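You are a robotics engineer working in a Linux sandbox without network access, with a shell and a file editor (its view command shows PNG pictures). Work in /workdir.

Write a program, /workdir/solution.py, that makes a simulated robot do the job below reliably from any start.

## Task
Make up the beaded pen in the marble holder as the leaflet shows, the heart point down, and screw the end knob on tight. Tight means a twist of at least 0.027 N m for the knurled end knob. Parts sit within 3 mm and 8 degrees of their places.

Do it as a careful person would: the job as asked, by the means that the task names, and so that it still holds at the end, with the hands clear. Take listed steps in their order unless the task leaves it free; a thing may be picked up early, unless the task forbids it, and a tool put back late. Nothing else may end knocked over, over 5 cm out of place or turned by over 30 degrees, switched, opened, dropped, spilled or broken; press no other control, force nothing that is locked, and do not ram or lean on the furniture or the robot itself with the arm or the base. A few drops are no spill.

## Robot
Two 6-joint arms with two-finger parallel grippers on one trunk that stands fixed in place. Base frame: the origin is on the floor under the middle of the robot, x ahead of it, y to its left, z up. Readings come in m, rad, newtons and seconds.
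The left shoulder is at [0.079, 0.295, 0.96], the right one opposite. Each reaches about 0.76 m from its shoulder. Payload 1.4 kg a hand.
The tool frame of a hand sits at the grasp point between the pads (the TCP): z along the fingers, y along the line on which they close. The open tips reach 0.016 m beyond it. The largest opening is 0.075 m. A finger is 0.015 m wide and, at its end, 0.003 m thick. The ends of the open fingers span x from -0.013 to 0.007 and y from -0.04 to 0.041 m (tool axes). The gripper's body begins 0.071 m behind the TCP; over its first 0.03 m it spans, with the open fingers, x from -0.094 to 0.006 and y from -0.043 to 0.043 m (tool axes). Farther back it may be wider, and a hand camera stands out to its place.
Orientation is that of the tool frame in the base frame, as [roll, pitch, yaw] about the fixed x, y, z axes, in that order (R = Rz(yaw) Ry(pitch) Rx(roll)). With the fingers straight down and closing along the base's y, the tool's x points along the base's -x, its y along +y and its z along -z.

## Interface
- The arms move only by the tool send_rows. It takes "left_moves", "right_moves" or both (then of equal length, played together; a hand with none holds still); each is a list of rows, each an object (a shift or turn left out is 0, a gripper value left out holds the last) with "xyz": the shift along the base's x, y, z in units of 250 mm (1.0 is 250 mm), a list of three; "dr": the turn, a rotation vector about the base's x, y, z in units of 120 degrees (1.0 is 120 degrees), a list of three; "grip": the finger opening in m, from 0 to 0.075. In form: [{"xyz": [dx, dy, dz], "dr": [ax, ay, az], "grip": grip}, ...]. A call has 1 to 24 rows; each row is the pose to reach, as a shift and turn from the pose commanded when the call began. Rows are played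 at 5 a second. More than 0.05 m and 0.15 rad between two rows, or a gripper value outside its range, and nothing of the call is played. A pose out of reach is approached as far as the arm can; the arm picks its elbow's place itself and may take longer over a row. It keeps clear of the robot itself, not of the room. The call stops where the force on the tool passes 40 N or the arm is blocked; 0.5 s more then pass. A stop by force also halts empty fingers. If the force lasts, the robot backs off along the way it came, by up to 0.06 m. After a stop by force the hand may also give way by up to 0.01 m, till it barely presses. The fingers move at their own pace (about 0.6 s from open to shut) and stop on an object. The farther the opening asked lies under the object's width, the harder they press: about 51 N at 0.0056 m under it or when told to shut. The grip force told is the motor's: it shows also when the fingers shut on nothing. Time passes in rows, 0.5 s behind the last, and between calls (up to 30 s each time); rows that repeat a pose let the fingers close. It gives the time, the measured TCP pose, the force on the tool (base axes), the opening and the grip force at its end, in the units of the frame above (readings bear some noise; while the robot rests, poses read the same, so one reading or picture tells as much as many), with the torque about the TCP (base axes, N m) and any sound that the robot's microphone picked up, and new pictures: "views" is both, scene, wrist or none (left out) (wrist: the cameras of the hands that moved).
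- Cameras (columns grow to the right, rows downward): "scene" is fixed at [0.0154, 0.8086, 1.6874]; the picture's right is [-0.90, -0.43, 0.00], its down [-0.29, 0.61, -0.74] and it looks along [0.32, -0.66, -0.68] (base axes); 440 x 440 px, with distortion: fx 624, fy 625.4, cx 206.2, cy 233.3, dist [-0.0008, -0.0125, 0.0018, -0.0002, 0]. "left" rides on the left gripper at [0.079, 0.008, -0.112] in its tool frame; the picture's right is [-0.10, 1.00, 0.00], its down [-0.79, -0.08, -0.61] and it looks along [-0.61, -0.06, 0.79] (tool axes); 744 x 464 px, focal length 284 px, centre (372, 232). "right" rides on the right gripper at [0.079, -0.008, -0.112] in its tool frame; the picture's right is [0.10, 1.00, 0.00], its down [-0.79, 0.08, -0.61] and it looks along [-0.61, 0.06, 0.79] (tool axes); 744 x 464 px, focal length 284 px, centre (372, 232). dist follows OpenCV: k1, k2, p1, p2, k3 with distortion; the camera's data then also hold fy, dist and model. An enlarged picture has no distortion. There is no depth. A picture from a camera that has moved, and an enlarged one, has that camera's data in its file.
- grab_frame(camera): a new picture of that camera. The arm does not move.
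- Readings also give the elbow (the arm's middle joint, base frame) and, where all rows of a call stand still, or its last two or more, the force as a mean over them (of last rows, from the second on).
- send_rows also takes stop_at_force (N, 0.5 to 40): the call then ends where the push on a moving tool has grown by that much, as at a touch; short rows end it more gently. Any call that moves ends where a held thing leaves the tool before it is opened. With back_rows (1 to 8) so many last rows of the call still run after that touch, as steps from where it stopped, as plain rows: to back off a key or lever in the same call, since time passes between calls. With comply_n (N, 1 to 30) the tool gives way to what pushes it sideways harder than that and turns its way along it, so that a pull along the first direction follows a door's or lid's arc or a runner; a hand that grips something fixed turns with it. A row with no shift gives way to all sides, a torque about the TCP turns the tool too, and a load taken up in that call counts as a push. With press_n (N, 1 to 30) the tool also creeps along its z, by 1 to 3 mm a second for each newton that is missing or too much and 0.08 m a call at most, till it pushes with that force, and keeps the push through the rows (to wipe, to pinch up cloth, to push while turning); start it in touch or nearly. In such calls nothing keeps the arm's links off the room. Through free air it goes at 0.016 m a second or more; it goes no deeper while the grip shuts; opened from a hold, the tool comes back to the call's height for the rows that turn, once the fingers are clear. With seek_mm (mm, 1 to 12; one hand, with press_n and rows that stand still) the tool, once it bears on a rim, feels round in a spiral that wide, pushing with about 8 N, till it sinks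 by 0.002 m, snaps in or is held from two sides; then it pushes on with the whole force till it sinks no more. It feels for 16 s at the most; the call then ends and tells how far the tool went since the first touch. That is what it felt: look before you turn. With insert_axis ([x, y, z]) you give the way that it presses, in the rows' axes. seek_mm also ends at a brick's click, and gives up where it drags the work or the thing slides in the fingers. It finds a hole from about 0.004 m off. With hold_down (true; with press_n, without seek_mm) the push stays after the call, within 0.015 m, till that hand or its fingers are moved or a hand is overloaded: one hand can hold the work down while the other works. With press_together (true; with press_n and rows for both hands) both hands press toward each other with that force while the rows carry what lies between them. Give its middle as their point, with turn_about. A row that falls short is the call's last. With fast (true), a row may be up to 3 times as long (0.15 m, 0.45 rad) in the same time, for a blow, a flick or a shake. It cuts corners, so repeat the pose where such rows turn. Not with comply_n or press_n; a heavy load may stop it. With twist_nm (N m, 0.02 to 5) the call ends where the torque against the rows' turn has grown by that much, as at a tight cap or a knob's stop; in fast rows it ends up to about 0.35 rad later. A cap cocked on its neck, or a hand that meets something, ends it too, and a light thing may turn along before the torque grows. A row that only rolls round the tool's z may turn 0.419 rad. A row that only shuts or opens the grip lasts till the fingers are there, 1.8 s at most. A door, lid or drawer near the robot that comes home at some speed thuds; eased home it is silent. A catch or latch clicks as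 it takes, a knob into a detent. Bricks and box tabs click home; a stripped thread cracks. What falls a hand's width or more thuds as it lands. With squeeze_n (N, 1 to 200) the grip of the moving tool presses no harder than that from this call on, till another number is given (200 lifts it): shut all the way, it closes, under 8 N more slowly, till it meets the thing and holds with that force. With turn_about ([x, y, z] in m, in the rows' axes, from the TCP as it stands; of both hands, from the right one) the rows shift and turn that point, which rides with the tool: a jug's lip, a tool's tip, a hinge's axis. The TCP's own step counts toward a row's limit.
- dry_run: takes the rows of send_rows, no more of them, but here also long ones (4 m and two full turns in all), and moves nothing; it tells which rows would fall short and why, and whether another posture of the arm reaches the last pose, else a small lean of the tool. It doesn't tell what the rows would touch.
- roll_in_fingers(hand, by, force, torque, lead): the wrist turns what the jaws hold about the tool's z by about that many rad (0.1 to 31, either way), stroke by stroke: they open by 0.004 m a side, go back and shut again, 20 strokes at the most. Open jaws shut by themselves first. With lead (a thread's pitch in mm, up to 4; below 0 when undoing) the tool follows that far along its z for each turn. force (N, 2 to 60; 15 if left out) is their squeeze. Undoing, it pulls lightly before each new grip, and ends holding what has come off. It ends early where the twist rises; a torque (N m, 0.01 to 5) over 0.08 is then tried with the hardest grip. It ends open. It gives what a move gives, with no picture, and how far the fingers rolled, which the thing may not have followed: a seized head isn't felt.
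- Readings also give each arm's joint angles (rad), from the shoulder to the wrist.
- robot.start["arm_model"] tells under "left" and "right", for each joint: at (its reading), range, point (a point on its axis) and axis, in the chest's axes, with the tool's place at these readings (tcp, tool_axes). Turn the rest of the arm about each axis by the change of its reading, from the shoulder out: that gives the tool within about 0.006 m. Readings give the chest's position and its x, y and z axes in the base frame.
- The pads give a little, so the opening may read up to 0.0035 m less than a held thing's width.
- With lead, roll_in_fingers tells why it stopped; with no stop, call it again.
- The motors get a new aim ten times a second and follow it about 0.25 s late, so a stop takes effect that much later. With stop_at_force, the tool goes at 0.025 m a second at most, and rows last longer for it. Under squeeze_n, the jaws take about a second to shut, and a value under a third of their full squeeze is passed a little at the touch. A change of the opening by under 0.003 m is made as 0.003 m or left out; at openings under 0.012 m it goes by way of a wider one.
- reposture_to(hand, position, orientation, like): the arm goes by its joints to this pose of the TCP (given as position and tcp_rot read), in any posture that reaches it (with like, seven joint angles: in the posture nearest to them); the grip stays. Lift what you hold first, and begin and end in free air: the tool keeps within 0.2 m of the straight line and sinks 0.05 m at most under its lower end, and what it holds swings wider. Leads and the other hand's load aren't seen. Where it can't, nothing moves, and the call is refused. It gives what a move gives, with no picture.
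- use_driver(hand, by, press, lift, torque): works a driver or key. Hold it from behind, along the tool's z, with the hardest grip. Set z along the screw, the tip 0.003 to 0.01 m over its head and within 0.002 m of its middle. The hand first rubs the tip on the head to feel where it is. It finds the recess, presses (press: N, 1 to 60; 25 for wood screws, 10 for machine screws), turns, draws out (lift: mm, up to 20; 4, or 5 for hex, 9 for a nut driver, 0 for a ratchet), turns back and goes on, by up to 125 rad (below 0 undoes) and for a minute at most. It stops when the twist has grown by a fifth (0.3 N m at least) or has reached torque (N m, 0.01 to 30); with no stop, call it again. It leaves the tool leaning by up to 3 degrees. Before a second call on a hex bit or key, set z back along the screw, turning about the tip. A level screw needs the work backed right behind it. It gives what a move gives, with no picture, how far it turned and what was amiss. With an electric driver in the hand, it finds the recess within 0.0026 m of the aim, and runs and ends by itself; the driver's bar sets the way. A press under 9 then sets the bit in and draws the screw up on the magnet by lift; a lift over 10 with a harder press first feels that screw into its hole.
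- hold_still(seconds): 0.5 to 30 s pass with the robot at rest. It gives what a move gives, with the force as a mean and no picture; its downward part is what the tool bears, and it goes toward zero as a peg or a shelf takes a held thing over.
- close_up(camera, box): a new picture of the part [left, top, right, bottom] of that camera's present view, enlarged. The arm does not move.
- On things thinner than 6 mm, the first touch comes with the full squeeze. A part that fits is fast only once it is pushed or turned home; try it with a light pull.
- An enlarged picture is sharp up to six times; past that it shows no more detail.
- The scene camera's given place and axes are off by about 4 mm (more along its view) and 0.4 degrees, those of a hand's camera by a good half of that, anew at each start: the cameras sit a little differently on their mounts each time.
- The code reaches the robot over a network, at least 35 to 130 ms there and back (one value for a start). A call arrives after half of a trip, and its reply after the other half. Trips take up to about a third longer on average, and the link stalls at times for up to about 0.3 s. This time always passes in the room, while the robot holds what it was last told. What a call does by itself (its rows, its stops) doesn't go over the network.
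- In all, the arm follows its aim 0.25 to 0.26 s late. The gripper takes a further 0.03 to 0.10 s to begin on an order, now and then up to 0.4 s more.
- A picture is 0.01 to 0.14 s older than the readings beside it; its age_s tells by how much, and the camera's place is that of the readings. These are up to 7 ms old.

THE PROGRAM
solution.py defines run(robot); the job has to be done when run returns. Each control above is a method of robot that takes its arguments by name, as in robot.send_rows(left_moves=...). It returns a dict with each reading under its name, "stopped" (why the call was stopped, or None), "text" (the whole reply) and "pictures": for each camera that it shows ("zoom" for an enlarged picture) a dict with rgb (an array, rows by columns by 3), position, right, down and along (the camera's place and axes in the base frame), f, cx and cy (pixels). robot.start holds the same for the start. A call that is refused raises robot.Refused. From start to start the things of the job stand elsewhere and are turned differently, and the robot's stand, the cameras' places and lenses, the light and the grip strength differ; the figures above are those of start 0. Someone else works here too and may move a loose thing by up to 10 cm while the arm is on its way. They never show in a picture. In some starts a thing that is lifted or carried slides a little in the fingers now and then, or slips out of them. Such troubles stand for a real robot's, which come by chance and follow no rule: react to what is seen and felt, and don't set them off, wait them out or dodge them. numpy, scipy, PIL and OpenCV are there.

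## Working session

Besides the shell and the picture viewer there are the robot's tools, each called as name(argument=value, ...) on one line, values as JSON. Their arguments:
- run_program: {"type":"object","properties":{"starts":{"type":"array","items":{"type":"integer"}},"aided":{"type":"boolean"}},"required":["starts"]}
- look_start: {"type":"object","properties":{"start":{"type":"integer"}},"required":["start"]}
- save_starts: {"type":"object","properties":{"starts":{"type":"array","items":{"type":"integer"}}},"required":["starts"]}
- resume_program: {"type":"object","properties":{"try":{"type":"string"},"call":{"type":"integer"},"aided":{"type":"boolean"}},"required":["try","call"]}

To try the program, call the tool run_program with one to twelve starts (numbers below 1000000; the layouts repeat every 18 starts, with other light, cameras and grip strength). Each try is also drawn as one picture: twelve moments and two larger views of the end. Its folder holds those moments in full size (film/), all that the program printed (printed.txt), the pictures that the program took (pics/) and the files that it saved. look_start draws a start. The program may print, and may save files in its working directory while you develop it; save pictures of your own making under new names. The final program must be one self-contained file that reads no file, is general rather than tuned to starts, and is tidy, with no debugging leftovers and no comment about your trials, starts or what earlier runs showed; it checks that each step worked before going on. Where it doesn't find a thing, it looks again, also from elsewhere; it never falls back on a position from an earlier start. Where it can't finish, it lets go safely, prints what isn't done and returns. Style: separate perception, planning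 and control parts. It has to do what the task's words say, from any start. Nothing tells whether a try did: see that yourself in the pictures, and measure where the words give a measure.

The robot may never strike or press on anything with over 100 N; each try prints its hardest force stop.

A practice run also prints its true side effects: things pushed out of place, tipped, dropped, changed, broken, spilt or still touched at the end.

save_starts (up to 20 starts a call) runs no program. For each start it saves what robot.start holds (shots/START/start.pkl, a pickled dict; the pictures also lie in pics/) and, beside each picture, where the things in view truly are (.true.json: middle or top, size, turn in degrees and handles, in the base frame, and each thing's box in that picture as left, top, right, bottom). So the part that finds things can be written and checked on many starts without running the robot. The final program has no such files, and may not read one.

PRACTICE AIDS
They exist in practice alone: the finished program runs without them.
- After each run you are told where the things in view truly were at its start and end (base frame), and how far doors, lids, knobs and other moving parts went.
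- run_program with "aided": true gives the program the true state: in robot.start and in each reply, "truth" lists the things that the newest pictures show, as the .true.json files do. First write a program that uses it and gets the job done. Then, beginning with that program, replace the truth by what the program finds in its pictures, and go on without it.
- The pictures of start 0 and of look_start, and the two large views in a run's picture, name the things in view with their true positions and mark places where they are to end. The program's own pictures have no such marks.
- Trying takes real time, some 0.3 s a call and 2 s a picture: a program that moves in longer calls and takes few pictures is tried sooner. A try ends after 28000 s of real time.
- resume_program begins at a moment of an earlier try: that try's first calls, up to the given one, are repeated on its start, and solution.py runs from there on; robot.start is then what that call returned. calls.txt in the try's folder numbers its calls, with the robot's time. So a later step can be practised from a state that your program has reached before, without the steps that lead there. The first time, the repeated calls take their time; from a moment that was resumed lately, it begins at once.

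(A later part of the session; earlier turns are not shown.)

View /workdir/a.png

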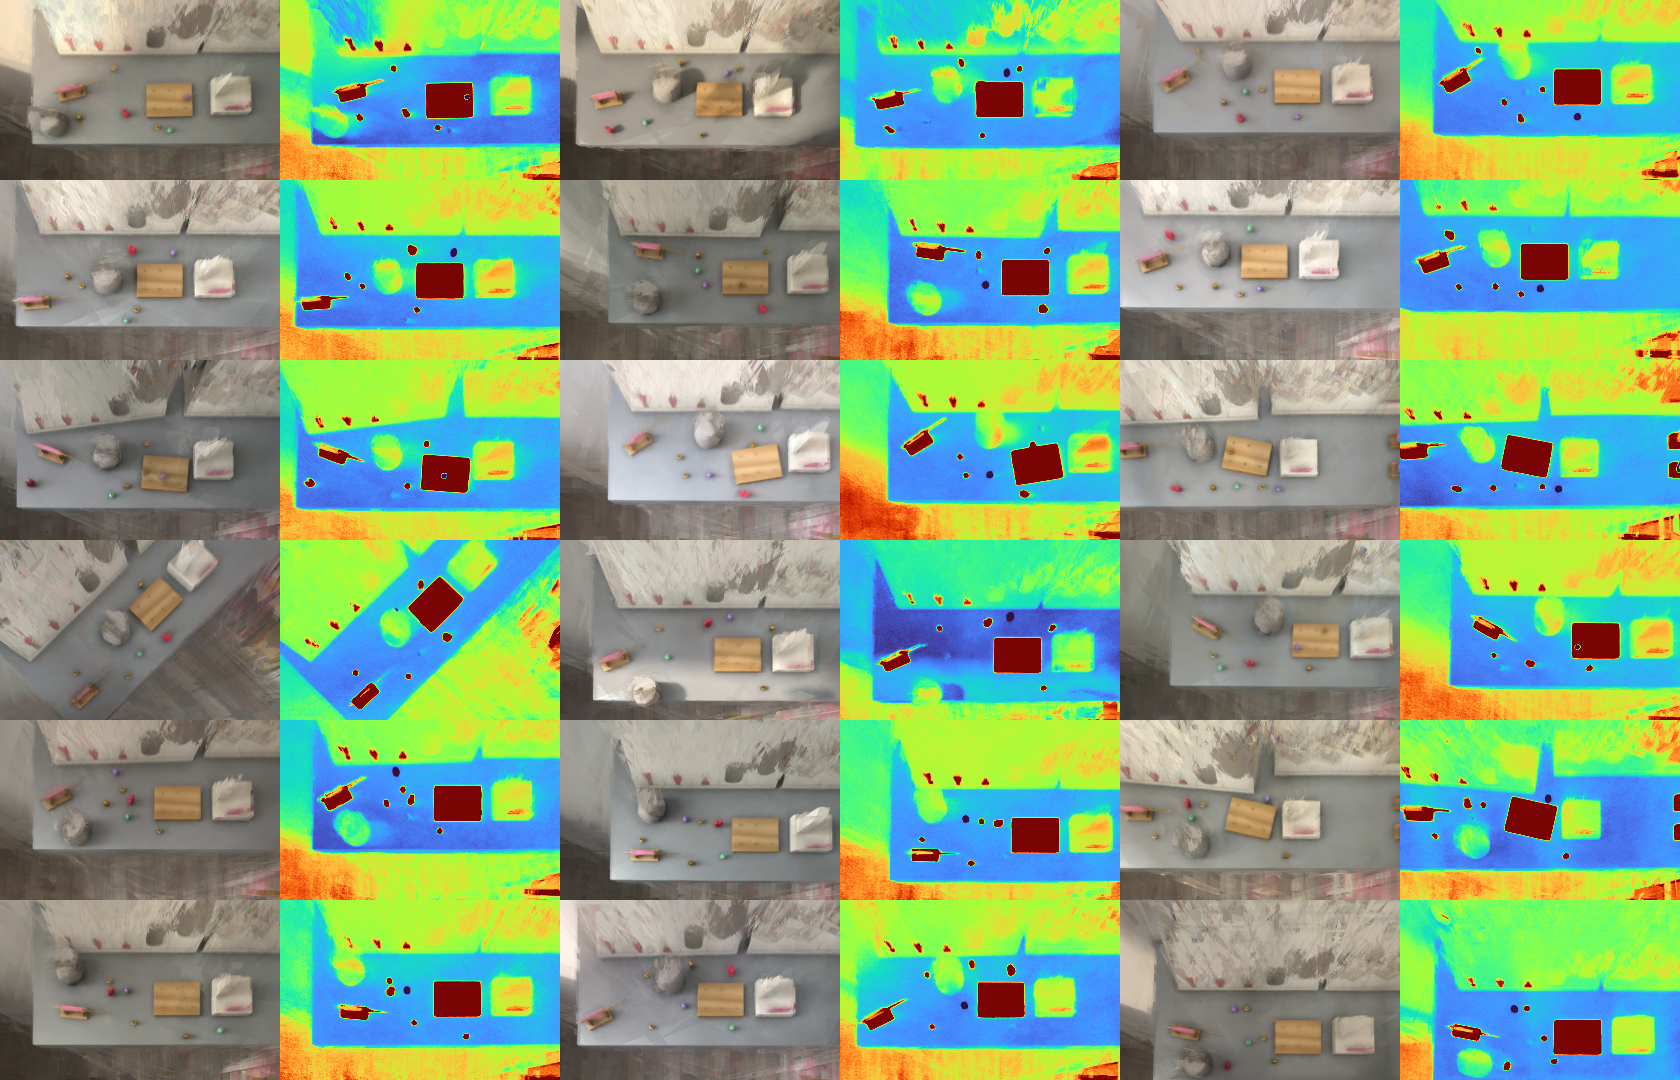

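```bash
cd /workdir; ls src dev; wc -l src/*.py
```

```text
dev:
__pycache__
c1.py
c2.py
data.py
exp1.py
f1.py
fit.py
grid.py
harness.py
kin.py
lag.py
lib.py
mkcal.py
o1.py
o2.py
rb.py
rect.py
sfm.py
sheet.py
t1.py
t2.py
t3.py
t4.py
t5.py
t6.py
t7.py
t8.py
t9.py
xp.py

src:
00_head.py
10_geometry.py
15_shapes.py
20_calib.py
30_fit.py
50_control.py
   10 src/00_head.py
  129 src/10_geometry.py
   77 src/15_shapes.py
  190 src/20_calib.py
  146 src/30_fit.py
  153 src/50_control.py
  705 total
```

```bash
cd /workdir; cat src/00_head.py src/10_geometry.py src/15_shapes.py
```

```text
"""Make up the beaded pen in the marble holder."""

import itertools
from dataclasses import dataclass, field

import cv2
import numpy as np
from scipy import ndimage
from scipy.spatial import ConvexHull
from scipy.spatial.transform import Rotation
# =============================================================================
# Geometry
# =============================================================================

UP = np.array([0.0, 0.0, 1.0])
MOVING_JOINTS = [0, 1, 3, 4, 5, 6]      # the readings list a seventh joint that is fixed


def unit(v):
    v = np.asarray(v, float)
    return v / np.maximum(np.linalg.norm(v, axis=-1, keepdims=True), 1e-12)


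def norm(v):
    return np.linalg.norm(v, axis=-1)


def rot(vector):
    """Rotation matrix (or matrices) of a rotation vector."""
    return Rotation.from_rotvec(vector).as_matrix()


def rotvec(matrix):
    return Rotation.from_matrix(matrix).as_rotvec()


def wrap(angle, period=2 * np.pi):
    return (angle + period / 2) % period - period / 2


def heading(v):
    return np.arctan2(v[..., 1], v[..., 0])


def level(angle):
    """Horizontal unit vector with that heading."""
    return np.stack([np.cos(angle), np.sin(angle), np.zeros_like(angle)], axis=-1)


def angle_between(a, b):
    return np.arccos(np.clip(np.sum(unit(a) * unit(b), axis=-1), -1, 1))


def turn_onto(a, b):
    """The smallest rotation that takes direction a to direction b."""
    axis = np.cross(a, b)
    if norm(axis) < 1e-9:
        axis = frame_around(a)[:, 0]
    return rot(unit(axis) * angle_between(a, b))


def frame_around(axis):
    """A right-handed frame whose third column is the axis."""
    z = unit(axis)
    x = unit(np.cross([0.0, 1.0, 0.0] if abs(z[1]) < 0.9 else [1.0, 0.0, 0.0], z))
    return np.column_stack([x, np.cross(z, x), z])


def tool_rotation(yaw, tilt, side=0.0):
    """Fingers down with the camera behind, then tipped forward by tilt and headed along yaw.

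    side leans the hand about its forward direction, so that the jaws no longer close level.
    """
    return rot(yaw * UP) @ rot([side, 0, 0]) @ rot([0, -tilt, 0]) @ np.diag([-1.0, 1.0, -1.0])


def nearest_point(origins, directions):
    """The point that lies closest to all the given rays."""
    across = np.eye(3) - directions[:, :, None] * directions[:, None, :]
    return np.linalg.solve(across.sum(0) + 1e-12 * np.eye(3), np.einsum("nij,nj->i", across, origins))


class Chain:
    """Kinematics of one arm; every method takes a batch of joint vectors."""

    def __init__(self, start, side):
        model = start["arm_model"][side]
        origin, axes = np.array(start["chest position"]), np.array(start["chest axes"])
        self.rest = np.array(model["at"])[MOVING_JOINTS]
        self.limits = np.array(model["range"])[MOVING_JOINTS]
        self.points = np.array(model["point"])[MOVING_JOINTS] @ axes + origin
        self.axes = unit(np.array(model["axis"])[MOVING_JOINTS] @ axes)
        self.tcp = np.array(model["tcp"]) @ axes + origin
        self.tool = rot(rotvec((np.array(model["tool_axes"]) @ axes).T))
        self.cross = np.cross(np.eye(3), self.axes[:, None, :])

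    def forward(self, q):
        """TCP, tool rotation, joint points and joint axes."""
        turn = (np.asarray(q) - self.rest)[..., None, None]
        turns = np.eye(3) + np.sin(turn) * self.cross + (1 - np.cos(turn)) * (self.cross @ self.cross)
        R = np.broadcast_to(np.eye(3), turn.shape[:-3] + (3, 3))
        shift = np.zeros(turn.shape[:-3] + (3,))
        points, axes = [], []
        for j in range(6):
            points.append(R @ self.points[j] + shift)
            axes.append(R @ self.axes[j])
            R = R @ turns[..., j, :, :]
            shift = points[-1] - R @ self.points[j]
        return R @ self.tcp + shift, R @ self.tool, np.stack(points, -2), np.stack(axes, -2)

    def pose(self, q):
        return self.forward(q)[:2]

    def jacobian(self, q):
        """TCP, tool rotation, and how the joints shift and turn the tool."""
        p, R, points, axes = self.forward(q)
        columns = np.concatenate([np.cross(axes, p[..., None, :] - points), axes], -1)
        return p, R, np.swapaxes(columns, -1, -2)

    def inverse(self, p, R, seed=None):
        """Joints for tool poses with the elbow up, and whether each pose is reached."""
        p = np.asarray(p, float)
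        if seed is None:
            seed = np.zeros(p.shape[:-1] + (6,)) + [0.0, 0.5, 1.5, 0.7, np.pi / 2, 0.0]
            swing = heading(p - self.points[0]) - heading(self.points[3] - self.points[0])
            seed[..., 0] = self.rest[0] + swing * self.axes[0, 2]
        q = np.array(np.broadcast_to(seed, p.shape[:-1] + (6,)))
        for _ in range(30):
            at, turned, jacobian = self.jacobian(q)
            error = np.concatenate([p - at, 0.3 * rotvec(R @ np.swapaxes(turned, -1, -2))], -1)
            if np.abs(error).max() < 1e-6:
                break
            jacobian[..., 3:, :] *= 0.3
            transposed = np.swapaxes(jacobian, -1, -2)
            damping = (1e-8 + 0.02 * np.sum(error ** 2, -1))[..., None, None] * np.eye(6)
            step = np.linalg.solve(transposed @ jacobian + damping, transposed @ error[..., None])[..., 0]
            step /= np.maximum(1.0, np.abs(step).max(-1, keepdims=True) / 0.5)
            q = np.clip(q + step, self.limits[:, 0] - 0.2, self.limits[:, 1] + 0.2)
        return q, norm(error) < 1e-4
# =============================================================================
# The parts and the hand
# =============================================================================


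def turned_solid(profile, sides=48):
    """Points on a solid of revolution about z, from (radius, z) pairs in mm."""
    ring = level(np.arange(sides) * 2 * np.pi / sides)
    return np.vstack([radius * ring + z * UP for radius, z in profile]) / 1000


def dome(radius, base, rise, angles):
    return [(radius * np.cos(a), base + rise * np.sin(a)) for a in np.radians(angles)]


def heart_lobe(sign):
    """One convex half of the heart, whose faces look along y."""
    rim = np.array([(0, -10), (4.5, -10), (9.3, -5.0), (12.3, -0.5), (13, 3.5), (12.3, 6.8), (9.8, 9.3),
                    (6.3, 10), (2.8, 8.9), (0, 6.3)])
    face = rim + (rim[:, :1] > 0) * unit((5, 1) - rim) * 1.0
    return np.array([(sign * x, side * y, z) for outline, y in ((rim, 4.3), (face, 5.5))
                     for x, z in outline for side in (1, -1)]) / 1000


@dataclass(frozen=True, eq=False)
class Kind:
    """A sort of part. Its frame has z along the bore, pointing up in the finished pen."""

    name: str
    pieces: tuple           # convex pieces of its outline, as (colour, points)
    height: float
    width: float            # between the pads
    squeeze: float          # N
    grip_height: float = 0.0
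    reversible: bool = False

    @property
    def colour(self):
        return self.pieces[0][0]

    @property
    def points(self):
        return np.vstack([points for _, points in self.pieces])


BALL = turned_solid(dome(8, 0, 8, np.linspace(-61, 61, 15)))
PURPLE = Kind("purple bead", (("purple", BALL),), 0.014, 0.016, 3, reversible=True)
GREEN = Kind("green bead", (("green", BALL),), 0.014, 0.016, 3, reversible=True)
SPACER = Kind("gold spacer", (("gold", turned_solid([(3.3, -4), (6.85, -2.3), (6.85, 2.3), (3.3, 4)])),),
              0.008, 0.014, 8, reversible=True)
HEART = Kind("heart bead", (("red", heart_lobe(1)), ("red", heart_lobe(-1))), 0.020, 0.011, 4)
KNOB = Kind("end knob", (("gold", turned_solid([(6.3, -8), (6.9, -7.4)] + dome(6.9, 1.5, 6.5, range(0, 90, 11)))),),
            0.016, 0.014, 8, grip_height=-0.003)
BARREL = Kind("pen barrel", (("pink", turned_solid([(4.6, -64), (5.77, -62), (5.77, 6)], 6)[:, [1, 0, 2]]),
                             ("gold", turned_solid([(0.6, -79), (4.0, -64)], 24)),
                             ("gold", turned_solid([(5.5, 6), (5.5, 10)], 24)),
                             ("gold", turned_solid([(1.3, 10), (1.3, 78.4), (0.7, 79)], 16))),
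              0.158, 0.0115, 25, grip_height=-0.025)
BEADS = (PURPLE, SPACER, HEART, SPACER, GREEN)      # from the collar up, as the leaflet shows them

COLLAR_TOP, ROD_TOP = 0.010, 0.079                  # in the barrel's frame
HOLDER_RADIUS, HOLDER_HEIGHT, SOCKET_DEPTH = 0.040, 0.044, 0.036


def hand_pieces(opening):
    """The fingers and the body of a hand, as convex point sets in its tool frame."""
    def slab(stations):
        return np.array([(x, y, z) for z, back, front, inner, outer in stations
                         for x in (back, front) for y in (inner, outer)]) / 1000

    tip, knee = (17, -5, 7, 0, 3), (-3, -23, 7, 0, 7)
    neck, heel = (-33, -50, 7, 0, 22), [(-50, -94, 7, 0, 28), (-62, -94, 7, 0, 28)]
    finger = [slab([tip, knee]), slab([knee, neck]), slab([neck] + heel)]
    fingers = [(piece + [0, opening / 2, 0]) * [1, side, 1] for side in (1, -1) for piece in finger]
    rail = slab([(-60, -94, 7, -46, 46), (-88, -94, 7, -46, 46)])
    motor = turned_solid([(31, -88), (31, -200)], 8) + [-0.044, 0, 0]
    return fingers + [rail, motor]
```

```bash
cd /workdir; cat src/20_calib.py
```

```text
# =============================================================================
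# Perception: cameras and self-calibration
# =============================================================================


class ArmModel:
    """Where an arm and its camera truly are, given the joint readings."""

    MASSES = np.array([0.0, 0.0, 1.1, 0.95, 0.4, 0.7])          # kg, lumped at the joints
    SOFTNESS = np.array([0.0, 0.5, 0.0, 7.5, 6.5, 0.0]) * 1e-3  # rad per N m behind the motors

    def __init__(self, start, side):
        self.side = side
        self.chain = Chain(start, side)
        picture = start["pictures"][side]
        axes = rot(rotvec(np.array([picture["right"], picture["down"], picture["along"]]).T))
        self.mount_place = self.chain.tool.T @ (picture["position"] - self.chain.tcp)
        self.mount_axes = self.chain.tool.T @ axes
        self.lens = (picture["f"], np.array([picture["cx"], picture["cy"]]))
        self.picture_size = np.array(picture["rgb"].shape[1::-1])
        self.offsets = np.zeros(6)
        self.shift = np.zeros(3)
        self.white = np.zeros(2)        # the chroma of grey in this camera

    def errors(self, joints):
        """How far the joints stand from their readings: fixed offsets, and sag under the arm's weight."""
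        _, R, points, axes = self.chain.forward(joints)
        centres = points.copy()
        centres[..., 5, :] += 0.04 * R[..., 2]
        levers = np.triu(np.tile(self.MASSES, (6, 1)))
        moments = levers @ centres - levers.sum(1)[:, None] * points
        return self.offsets + self.SOFTNESS * np.sum(axes * np.cross(moments, -9.8 * UP), -1)

    def forward(self, joints):
        p, R, points, axes = self.chain.forward(joints + self.errors(joints))
        return p + self.shift, R, points + self.shift, axes

    def pose(self, joints):
        return self.forward(joints)[:2]

    def joints_for(self, p, R, seed=None):
        """Readings at which the tool truly has this pose, and whether they can be reached."""
        q, reached = self.chain.inverse(p - self.shift, R, None if seed is None else seed + self.offsets)
        q = q - self.errors(q - self.offsets)
        limits = self.chain.limits
        return q, reached & np.all((q > limits[:, 0] + 0.03) & (q < limits[:, 1] - 0.03), -1)

    def camera(self, p, R):
        return p + R @ self.mount_place, R @ self.mount_axes


class View:
    """A picture of a hand camera. Pixel centres lie at half-integer coordinates."""

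    def __init__(self, model, joints, opening, picture=None, other_hand=None):
        self.model, self.joints, self.opening, self.other_hand = model, np.array(joints), opening, other_hand
        if picture is None:
            self.rgb, (self.f, self.centre), self.size = None, model.lens, model.picture_size
        else:
            self.rgb, self.f = picture["rgb"], picture["f"]
            self.centre = np.array([picture["cx"], picture["cy"]])
            self.size = np.array(self.rgb.shape[1::-1])
        self.update()

    def update(self):
        self.tcp, self.tool = self.model.pose(self.joints)
        self.place, self.axes = self.model.camera(self.tcp, self.tool)
        self.hands = [(self.tcp, self.tool, self.opening)] + ([self.other_hand] if self.other_hand else [])
        self.cache = {}

    def depth(self, points):
        return (np.asarray(points) - self.place) @ self.axes[:, 2]

    def project(self, points):
        local = (np.asarray(points) - self.place) @ self.axes
        return local[..., :2] / np.maximum(local[..., 2:], 1e-3) * self.f + self.centre

    def ray(self, pixels):
        flat = (np.asarray(pixels) - self.centre) / self.f
        return unit(np.concatenate([flat, np.ones_like(flat[..., :1])], -1) @ self.axes.T)

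    def at_height(self, pixels, z):
        rays = self.ray(pixels)
        return self.place + rays * (z - self.place[2]) / np.minimum(rays[..., 2:], -1e-3)

    def inside(self, pixels, margin=0):
        return np.all((pixels >= margin) & (pixels < self.size - margin), -1)

    def sample(self, image, pixels):
        """Interpolated values of an image at an array (rows by columns) of pixel coordinates."""
        grid = (np.asarray(pixels) - 0.5).astype(np.float32)
        return cv2.remap(image, grid, None, cv2.INTER_LINEAR, borderMode=cv2.BORDER_REPLICATE)


def match_features(views):
    """Pixel pairs that show the same point, as (first view, second view, pixels, pixels)."""
    sift = cv2.SIFT_create(nfeatures=1200, contrastThreshold=0.02)
    found = []
    for view in views:
        points, descriptors = sift.detectAndCompute(cv2.cvtColor(view.rgb, cv2.COLOR_RGB2GRAY), None)
        found.append((np.array([k.pt for k in points]) + 0.25, descriptors))
    matches = []
    for i, j in itertools.combinations(range(len(views)), 2):
        if min(len(found[i][0]), len(found[j][0])) < 12:
            continue
        ours, theirs = found[i][1], found[j][1]
        distances = np.sum(ours ** 2, 1)[:, None] + np.sum(theirs ** 2, 1) - 2 * ours @ theirs.T
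        best_two = np.partition(distances, 1, axis=1)[:, :2]
        first, second = found[i][0], found[j][0][distances.argmin(1)]
        moved = norm(first - second) > 6                # the gripper stands still in its own camera
        keep = moved & (best_two[:, 0] < 0.5 * best_two[:, 1])
        if keep.sum() < 15:
            continue
        first, second = first[keep], second[keep]
        _, inliers = cv2.findFundamentalMat(first, second, cv2.FM_RANSAC, 1.5, 0.99, 300)
        if inliers is not None and inliers.sum() >= 14:
            keep = inliers.ravel() > 0
            matches.append((i, j, first[keep], second[keep]))
    return matches


def view_twists(view):
    """World twists (shift, turn) of a camera for a change of each joint, of its mount and of the arm's place."""
    _, R, points, axes = view.model.forward(view.joints)
    joints = np.hstack([np.cross(points, axes), axes])
    shifts = np.hstack([R.T, np.zeros((3, 3))])
    turns = np.hstack([np.cross(view.place, R.T), R.T])
    return np.vstack([joints, shifts, turns, np.eye(3, 6)]).T


def ray_miss(place_a, rays_a, place_b, rays_b):
    """The angle by which paired rays of two cameras fail to meet."""
    base = place_b - place_a
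    across_a, across_b = np.cross(base, rays_a), np.cross(base, rays_b)
    return np.sum(across_a * rays_b, -1) / np.sqrt(np.sum(across_a ** 2 + across_b ** 2, -1) + 1e-6)


def calibrate(models, views, matches):
    """Fit each arm's joint offsets, place and camera mount so that matched rays meet.

    Each view also gets a small joint error of its own. Returns the median miss in pixels.
    """
    arm_spread = np.r_[0.003, 0.02, 0.02, [0.07] * 3, [0.002] * 3, [0.004] * 3, 0.02, 0.005, 0.005]
    spread = np.r_[np.tile(arm_spread, len(models)), np.full(6 * len(views), 0.0009)]
    per_arm = len(arm_spread)
    own = per_arm * len(models)
    columns = [np.r_[per_arm * models.index(v.model) + np.arange(per_arm), own + 6 * i + np.arange(6)]
               for i, v in enumerate(views)]
    mounts = [(m.mount_place, m.mount_axes) for m in models]
    readings = [v.joints for v in views]
    nudge = 1e-6
    shifts, turns = nudge * np.eye(7, 3, -1), rot(nudge * np.eye(7, 3, -4))
    x = np.zeros(len(spread))
    for scale in (30, 20, 12, 8, 5, 3, 2, 1.5, 1, 0.7, 0.5, 0.5, 0.4, 0.4, 0.4, 0.4):
        twists = [np.hstack([t, t[:, :6]]) for t in map(view_twists, views)]
        normal, gradient, misses = np.diag(spread ** -2.0), x / spread ** 2, []
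        for i, j, first, second in matches:
            a, b = views[i], views[j]
            nudged = a.f * ray_miss((turns @ a.place + shifts)[:, None], a.ray(first) @ turns.transpose(0, 2, 1),
                                    b.place, b.ray(second))
            miss, slope = nudged[0], (nudged[1:] - nudged[0]) / nudge
            weight = 1 / (1 + (miss / scale) ** 2) / max(scale, 1.0) ** 2
            relative = np.zeros((6, len(x)))
            relative[:, columns[i]] += twists[i]
            relative[:, columns[j]] -= twists[j]
            normal += relative.T @ ((slope * weight) @ slope.T) @ relative
            gradient += relative.T @ (slope @ (miss * weight))
            misses.append(np.abs(miss))
        x -= np.linalg.solve(normal, gradient)
        for k, (model, (place, axes)) in enumerate(zip(models, mounts)):
            model.offsets, shift, turn, model.shift = np.split(x[per_arm * k:per_arm * (k + 1)].copy(), [6, 9, 12])
            model.mount_place, model.mount_axes = place + shift, rot(turn) @ axes
        for i, view in enumerate(views):
            view.joints = readings[i] + x[own + 6 * i:own + 6 * i + 6]
            view.update()
    return float(np.median(np.concatenate(misses)))


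def triangulate_features(views, matches):
    """The places of those matched features whose rays meet at a useful angle."""
    cloud = [np.zeros((0, 3))]
    for i, j, first, second in matches:
        a, b = views[i], views[j]
        d1, d2, base = a.ray(first), b.ray(second), b.place - a.place
        across = np.cross(d1, d2)
        sine = np.maximum(norm(across), 1e-6)
        along = np.sum(np.cross(base, d2) * across, 1) / sine ** 2
        good = (sine > 0.15) & (np.abs(across @ base) / sine < 0.001) & (along > 0.1)
        cloud.append(a.place + d1[good] * along[good, None])
    return np.vstack(cloud)
```

```bash
cd /workdir; cat src/30_fit.py src/50_control.py
```

```text
# =============================================================================
# Perception: fitting a part's outline
# =============================================================================

CHROMAS = {"purple": (0.20, -0.38), "green": (-0.36, 0.22), "red": (1.0, -0.22), "pink": (0.45, -0.15)}


def chroma(rgb):
    """Log ratios red to green and green to blue, which shading leaves alone."""
    logs = np.log(np.asarray(rgb, np.float32) + 10)
    return logs[..., :2] - logs[..., 1:]


def likeness(view, colour):
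    """For each pixel, from 0 to 1, how much it has the colour."""
    if colour not in view.cache:
        warm, yellow = np.moveaxis(chroma(view.rgb) - view.model.white, -1, 0)
        if colour == "gold":
            value = (yellow - 0.33 - 1.5 * np.maximum(np.abs(warm - 0.22) - 0.15, 0)) / 0.35
        else:
            x, y = np.array(CHROMAS[colour]) / np.sum(np.square(CHROMAS[colour]))
            along, across = x * warm + y * yellow, np.abs(x * yellow - y * warm)
            value = (along - 1.2 * np.maximum(across - 0.15, 0) - 0.2) / 0.5
            if colour == "pink":
                value = np.minimum(value, (2.0 - along) / 0.4)
        view.cache[colour] = np.clip(value, 0, 1).astype(np.float32)
    return view.cache[colour]


def hidden(view, points, solids):
    """Whether one of the convex solids, given by their face planes, lies between the camera and each point."""
    covered = np.zeros(len(points), bool)
    for planes in solids:
        start = planes[:, :3] @ view.place + planes[:, 3]
        rate = (points - view.place) @ planes[:, :3].T
        crossing = -start / np.where(np.abs(rate) < 1e-9, 1e-9, rate)
        enters = np.where(rate < 0, crossing, 0).max(1)
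        leaves = np.where(rate >= 0, crossing, 1).min(1)
        covered |= np.maximum(enters, 0) < np.minimum(leaves, 1)
    return covered


def hand_solids(view):
    """Face planes of the hands as they stood when the picture was taken, a little enlarged."""
    if "hands" not in view.cache:
        view.cache["hands"] = [ConvexHull(p + piece @ R.T).equations - [0, 0, 0, margin]
                               for (p, R, opening), margin in zip(view.hands, (0.0007, 0.0015))
                               for piece in hand_pieces(opening)]
    return view.cache["hands"]


def outline(view, pieces, p, R):
    """Samples along the visible outline of each piece: colour, points, pixels and outward normals."""
    placed = [p + points @ R.T for _, points in pieces]
    rims = []
    for points in placed:
        pixels = view.project(points)
        order = cv2.convexHull(pixels.astype(np.float32), returnPoints=False).ravel()
        sides = np.roll(pixels[order], -1, 0) - pixels[order]
        rims.append((points[order], pixels[order], sides, unit(sides[:, ::-1] * [1, -1])))
    samples = []
    for k, ((colour, _), (corners, pixels, sides, normals)) in enumerate(zip(pieces, rims)):
        ends = np.r_[0, np.cumsum(norm(sides))]
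        count = int(np.clip(ends[-1] / 4, 24, 500))
        at = (np.arange(count) + 0.5) / count * ends[-1]
        side = np.clip(np.searchsorted(ends, at) - 1, 0, len(sides) - 1)
        share = ((at - ends[side]) / np.maximum(np.diff(ends)[side], 1e-9))[:, None]
        points = corners[side] + share * (np.roll(corners, -1, 0) - corners)[side]
        seen = view.project(points)
        keep = view.inside(seen, 3) & (view.depth(points) > 0.03)
        for other, (_, other_pixels, _, other_normals) in enumerate(rims):
            if other != k:
                keep &= (seen @ other_normals.T - np.sum(other_pixels * other_normals, 1)).max(1) > 1.0
        keep[keep] = ~hidden(view, points[keep], hand_solids(view))
        if keep.any():
            samples.append((colour, points[keep], seen[keep], normals[side][keep]))
    return samples


def find_steps(view, image, pixels, normals, reach, window):
    """Along each normal: how far off the image falls most clearly, and by how much. Lengths are in pixels."""
    step = max(0.5, min(reach, window) / 6)
    half, span = int(np.ceil(reach / step)), max(2, int(round(window / step)))
    offsets = (np.arange(-half - span, half + span) + 0.5) * step
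    values = view.sample(image, pixels[:, None] + offsets[:, None] * normals[:, None])
    sums = np.hstack([np.zeros((len(values), 1)), np.cumsum(values, 1)])
    falls = (2 * sums[:, span:-span] - sums[:, :-2 * span] - sums[:, 2 * span:]) / span
    places = np.arange(-half, half + 1) * step
    best = np.clip(np.argmax(falls * (1 - 0.4 * (places / places[-1]) ** 2), 1), 1, 2 * half - 1)
    before, peak, after = (falls[np.arange(len(falls)), best + k] for k in (-1, 0, 1))
    between = np.clip(0.5 * (after - before) / np.maximum(2 * peak - before - after, 1e-3), -1, 1)
    return places[best] + between * step, peak


@dataclass
class Fit:
    p: np.ndarray
    R: np.ndarray
    support: float          # share of the visible outline that the pictures bear out
    supports: list          # the same for each picture
    shifts: np.ndarray      # pixels by which each picture is found to be displaced
    doubt: np.ndarray       # covariance of shift and turn


def spread_about(axes, shift, turn):
    """Information matrix of a pose that is known to these shifts and turns along the given axes."""
    weights = [axes @ np.diag(np.broadcast_to(spread, 3) ** -2.0) @ axes.T for spread in (shift, turn)]
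    return np.block([[weights[0], np.zeros((3, 3))], [np.zeros((3, 3)), weights[1]]])


def fit_outline(pieces, views, p, R, prior, reach=0.006, slack=0.001):
    """Move a guessed pose till the part's outline lies on its colour edges in all the pictures.

    prior is the guess's information matrix; each picture may be displaced by about slack.
    """
    guess_p, guess_R = p, R
    scales = np.array([view.f / max(view.depth(p), 0.05) for view in views])
    shifts = np.zeros((len(views), 2))
    stiffness = np.repeat(np.broadcast_to(slack, len(views)) * scales, 2) ** -2.0
    for search in np.r_[reach, reach, np.geomspace(reach, 0.0008, 6), 0.0008]:
        normal = np.diag(np.r_[np.zeros(6), stiffness])
        normal[:6, :6] = prior
        pull = -normal @ np.r_[p - guess_p, rotvec(R @ guess_R.T), shifts.ravel()]
        agreeing, seen = np.zeros(len(views)), np.zeros(len(views))
        for k, (view, scale) in enumerate(zip(views, scales)):
            for colour, points, pixels, normals in outline(view, pieces, p, R):
                misses, falls = find_steps(view, likeness(view, colour), pixels + shifts[k], normals,
                                           max(search * scale, 2.5), max(0.0008 * scale, 1.5))
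                local = (points - view.place) @ view.axes
                along = np.column_stack([normals, -np.sum(normals * local[:, :2], 1) / local[:, 2]])
                along = along @ view.axes.T * view.f / local[:, 2:]
                slopes = np.zeros((len(points), len(pull)))
                slopes[:, :6] = np.hstack([along, np.cross(points - p, along)])
                slopes[:, 6 + 2 * k:8 + 2 * k] = normals
                tolerance = max(0.3 * search * scale, 1.0)
                weights = np.clip((falls - 0.15) / 0.4, 0, 1) / (1 + (misses / tolerance) ** 2) ** 2
                weights /= 5 * max(0.00015 * scale, 0.8) ** 2
                normal += (slopes.T * weights) @ slopes
                pull += slopes.T @ (weights * misses)
                agreeing[k] += np.sum((falls > 0.25) & (np.abs(misses) < max(0.0005 * scale, 1.3)))
                seen[k] += len(points)
        change = np.linalg.solve(normal, pull)
        p, R, shifts = p + change[:3], rot(change[3:6]) @ R, shifts + change[6:].reshape(-1, 2)
    supports = agreeing / np.maximum(seen, 12)
    support = float(np.average(supports, weights=np.minimum(seen, 30) + 1e-6))
    return Fit(p, R, support, list(supports), shifts, np.linalg.inv(normal)[:6, :6])
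# =============================================================================
# Control
# =============================================================================

ROW_SHIFT, ROW_TURN, ROWS_PER_CALL = 0.25, np.radians(120), 24
FULL_OPENING = 0.075


class JointLag:
    """Running estimate of how far each joint trails its aim: a droop, and friction against the motion."""

    def __init__(self):
        self.state = np.column_stack([np.zeros(6), np.array([3.0, 10.0, 8.0, 4.5, 5.5, 6.0]) * 1e-3])
        self.doubt = np.array([np.diag([0.005, 0.3 * friction]) ** 2 for friction in self.friction])

    @property
    def droop(self):
        return self.state[:, 0]

    @property
    def friction(self):
        return self.state[:, 1]

    def learn(self, directions, lags, travel):
        """One Kalman step from a move through free air."""
        self.doubt += np.diag([0.0007 + 0.012 * min(travel, 0.6), 0.0002 + 0.003 * min(travel, 0.6)]) ** 2
        for j in np.flatnonzero(directions):
            slope = np.array([1.0, directions[j]])
            gain = self.doubt[j] @ slope / (slope @ self.doubt[j] @ slope + 0.001 ** 2)
            self.state[j] += gain * np.clip(lags[j] - slope @ self.state[j], -0.015, 0.015)
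            self.doubt[j] -= np.outer(gain, slope @ self.doubt[j])
        self.state[:] = np.clip(self.state, [-0.04, 0.001], [0.04, 0.025])


class Arm:
    """Moves one arm to true poses, making up for the friction and the play in its joints."""

    PLAY = np.array([2.5, 0.5, 0.0, 0.5, 1.8, 0.7]) * 1e-3      # rad by which a link trails its motor

    def __init__(self, robot, side):
        self.robot, self.side = robot, side
        self.model = ArmModel(robot.start, side)
        self.joints = self.model.chain.rest.copy()
        self.read(robot.start)
        self.aim = self.motors.copy()
        self.lag = JointLag()
        self.partner = None

    def read(self, reply):
        """Take in the readings; the tool's pose refines the coarsely given joint angles."""
        q = np.array(reply[self.side + "_joint angles"])[MOVING_JOINTS]
        p, R, jacobian = self.model.chain.jacobian(q)
        turned = Rotation.from_euler("xyz", reply[self.side + "_tcp_rot"]).as_matrix()
        slopes = np.vstack([np.eye(6), 6 * jacobian[:3], jacobian[3:]])
        misses = np.r_[np.zeros(6), 6 * (reply[self.side + "_position"] - p), rotvec(turned @ R.T)]
        self.motors = q + np.linalg.lstsq(slopes, misses, rcond=None)[0]
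        self.joints = np.clip(self.joints, self.motors - self.PLAY, self.motors + self.PLAY)
        self.opening = reply[self.side + "_grip_width"]
        self.reply = reply

    def take_reply(self, reply):
        self.read(reply)
        self.partner.read(reply)

    @property
    def pose(self):
        return self.model.pose(self.joints)

    def send(self, aims, grip=None, **options):
        """Play joint aims, one a row. Returns why the robot stopped, or None."""
        chain = self.model.chain
        for first in range(0, len(aims), ROWS_PER_CALL):
            batch = np.array(aims[first:first + ROWS_PER_CALL])
            from_p, from_R = chain.pose(self.aim)
            rows = [{"xyz": ((p - from_p) / ROW_SHIFT).tolist(), "dr": (rotvec(R @ from_R.T) / ROW_TURN).tolist()}
                    for p, R in zip(*chain.pose(batch))]
            if grip is not None:
                rows[0]["grip"] = float(grip)
            self.take_reply(self.robot.send_rows(**{self.side + "_moves": rows}, **options))
            self.aim = batch[-1]
            if self.reply["stopped"]:
                self.aim = self.motors.copy()
                return self.reply["stopped"]
        return None

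    def follow(self, path, free=True, **options):
        """Run through joint vectors, leading each joint by its friction, and come to rest without strain.

        A move through free air also teaches how much the arm droops here.
        """
        path = np.array(path)
        lead, leads, at = np.zeros(6), [], self.joints
        for q in path:
            moving = np.abs(q - at) > 0.0008
            lead, at = np.where(moving, np.sign(q - at), lead), np.where(moving, q, at)
            leads.append(lead)
        aims = list(path + self.lag.droop + np.array(leads) * (self.lag.friction + self.PLAY))
        eased = aims[-1] - 0.7 * lead * self.lag.friction
        before = self.motors
        stopped = self.send(aims + [aims[-1], aims[-1], eased], **options)
        if free and not stopped:
            self.lag.learn(lead, aims[-1] - self.motors, np.abs(self.motors - before).max())
        return stopped

    def steps_to(self, target, step=0.035, turn=0.11):
        """Joint vectors on the straight way to a joint target, easing in and out."""
        p, R = self.model.pose(np.linspace(self.joints, target, 12))
        length = norm(np.diff(p, axis=0)).max() * 11
        angle = norm(rotvec(R[1:] @ np.swapaxes(R[:-1], 1, 2))).max() * 11
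        count = int(np.ceil(max(length / step, angle / turn, 1e-3)))
        shares = np.r_[0.4, np.ones(count - 1), 0.45, 0.15] if count > 2 else np.ones(count)
        return self.joints + (np.cumsum(shares) / shares.sum())[:, None] * (target - self.joints)

    def line_to(self, p, R, step=0.02, turn=0.08):
        """Joint vectors that carry the tool straight to a pose."""
        at, turned = self.pose
        swing = rotvec(R @ turned.T)
        count = int(np.ceil(max(norm(p - at) / step, norm(swing) / turn, 1e-3)))
        shares = np.arange(1, count + 1)[:, None] / count
        return self.model.joints_for(at + shares * (p - at), rot(shares * swing) @ turned, self.joints)[0]

    def move(self, p, R, step=0.02, **options):
        return self.follow(self.line_to(p, R, step), **options)

    def settle(self, p, R, tolerance=0.0007, tries=4):
        """Correct a small miss in free air."""
        for _ in range(tries):
            at, turned = self.pose
            if norm(at - p) < tolerance and norm(rotvec(turned @ R.T)) < 0.015:
                break
            self.move(p, R)

    def grip(self, opening, squeeze=None, rows=4):
        options = {} if squeeze is None else {"squeeze_n": squeeze}
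        self.send([self.aim] * rows, grip=opening, **options)

    def view(self, picture=None):
        return View(self.model, self.joints, self.opening, picture, (*self.partner.pose, self.partner.opening))

    def look(self):
        """A whole picture of the hand's camera."""
        return self.view(self.robot.grab_frame(camera=self.side)["pictures"][self.side])

    def zoom(self, points, margin=0.0):
        """An enlarged picture that takes in the given points, with a margin in metres around them."""
        whole = self.view()
        points = np.atleast_2d(points)
        pixels = whole.project(points)
        extent = np.ptp(pixels, axis=0) + 2 * margin * whole.f / max(whole.depth(points).min(), 0.05)
        size = whole.size * np.clip(np.max(extent / whole.size), 1 / 6, 1)
        corner = np.clip((pixels.min(0) + pixels.max(0) - size) / 2, 0, whole.size - size)
        box = np.round(np.r_[corner, corner + size]).astype(int).tolist()
        return self.view(self.robot.close_up(camera=self.side, box=box)["pictures"]["zoom"])
```

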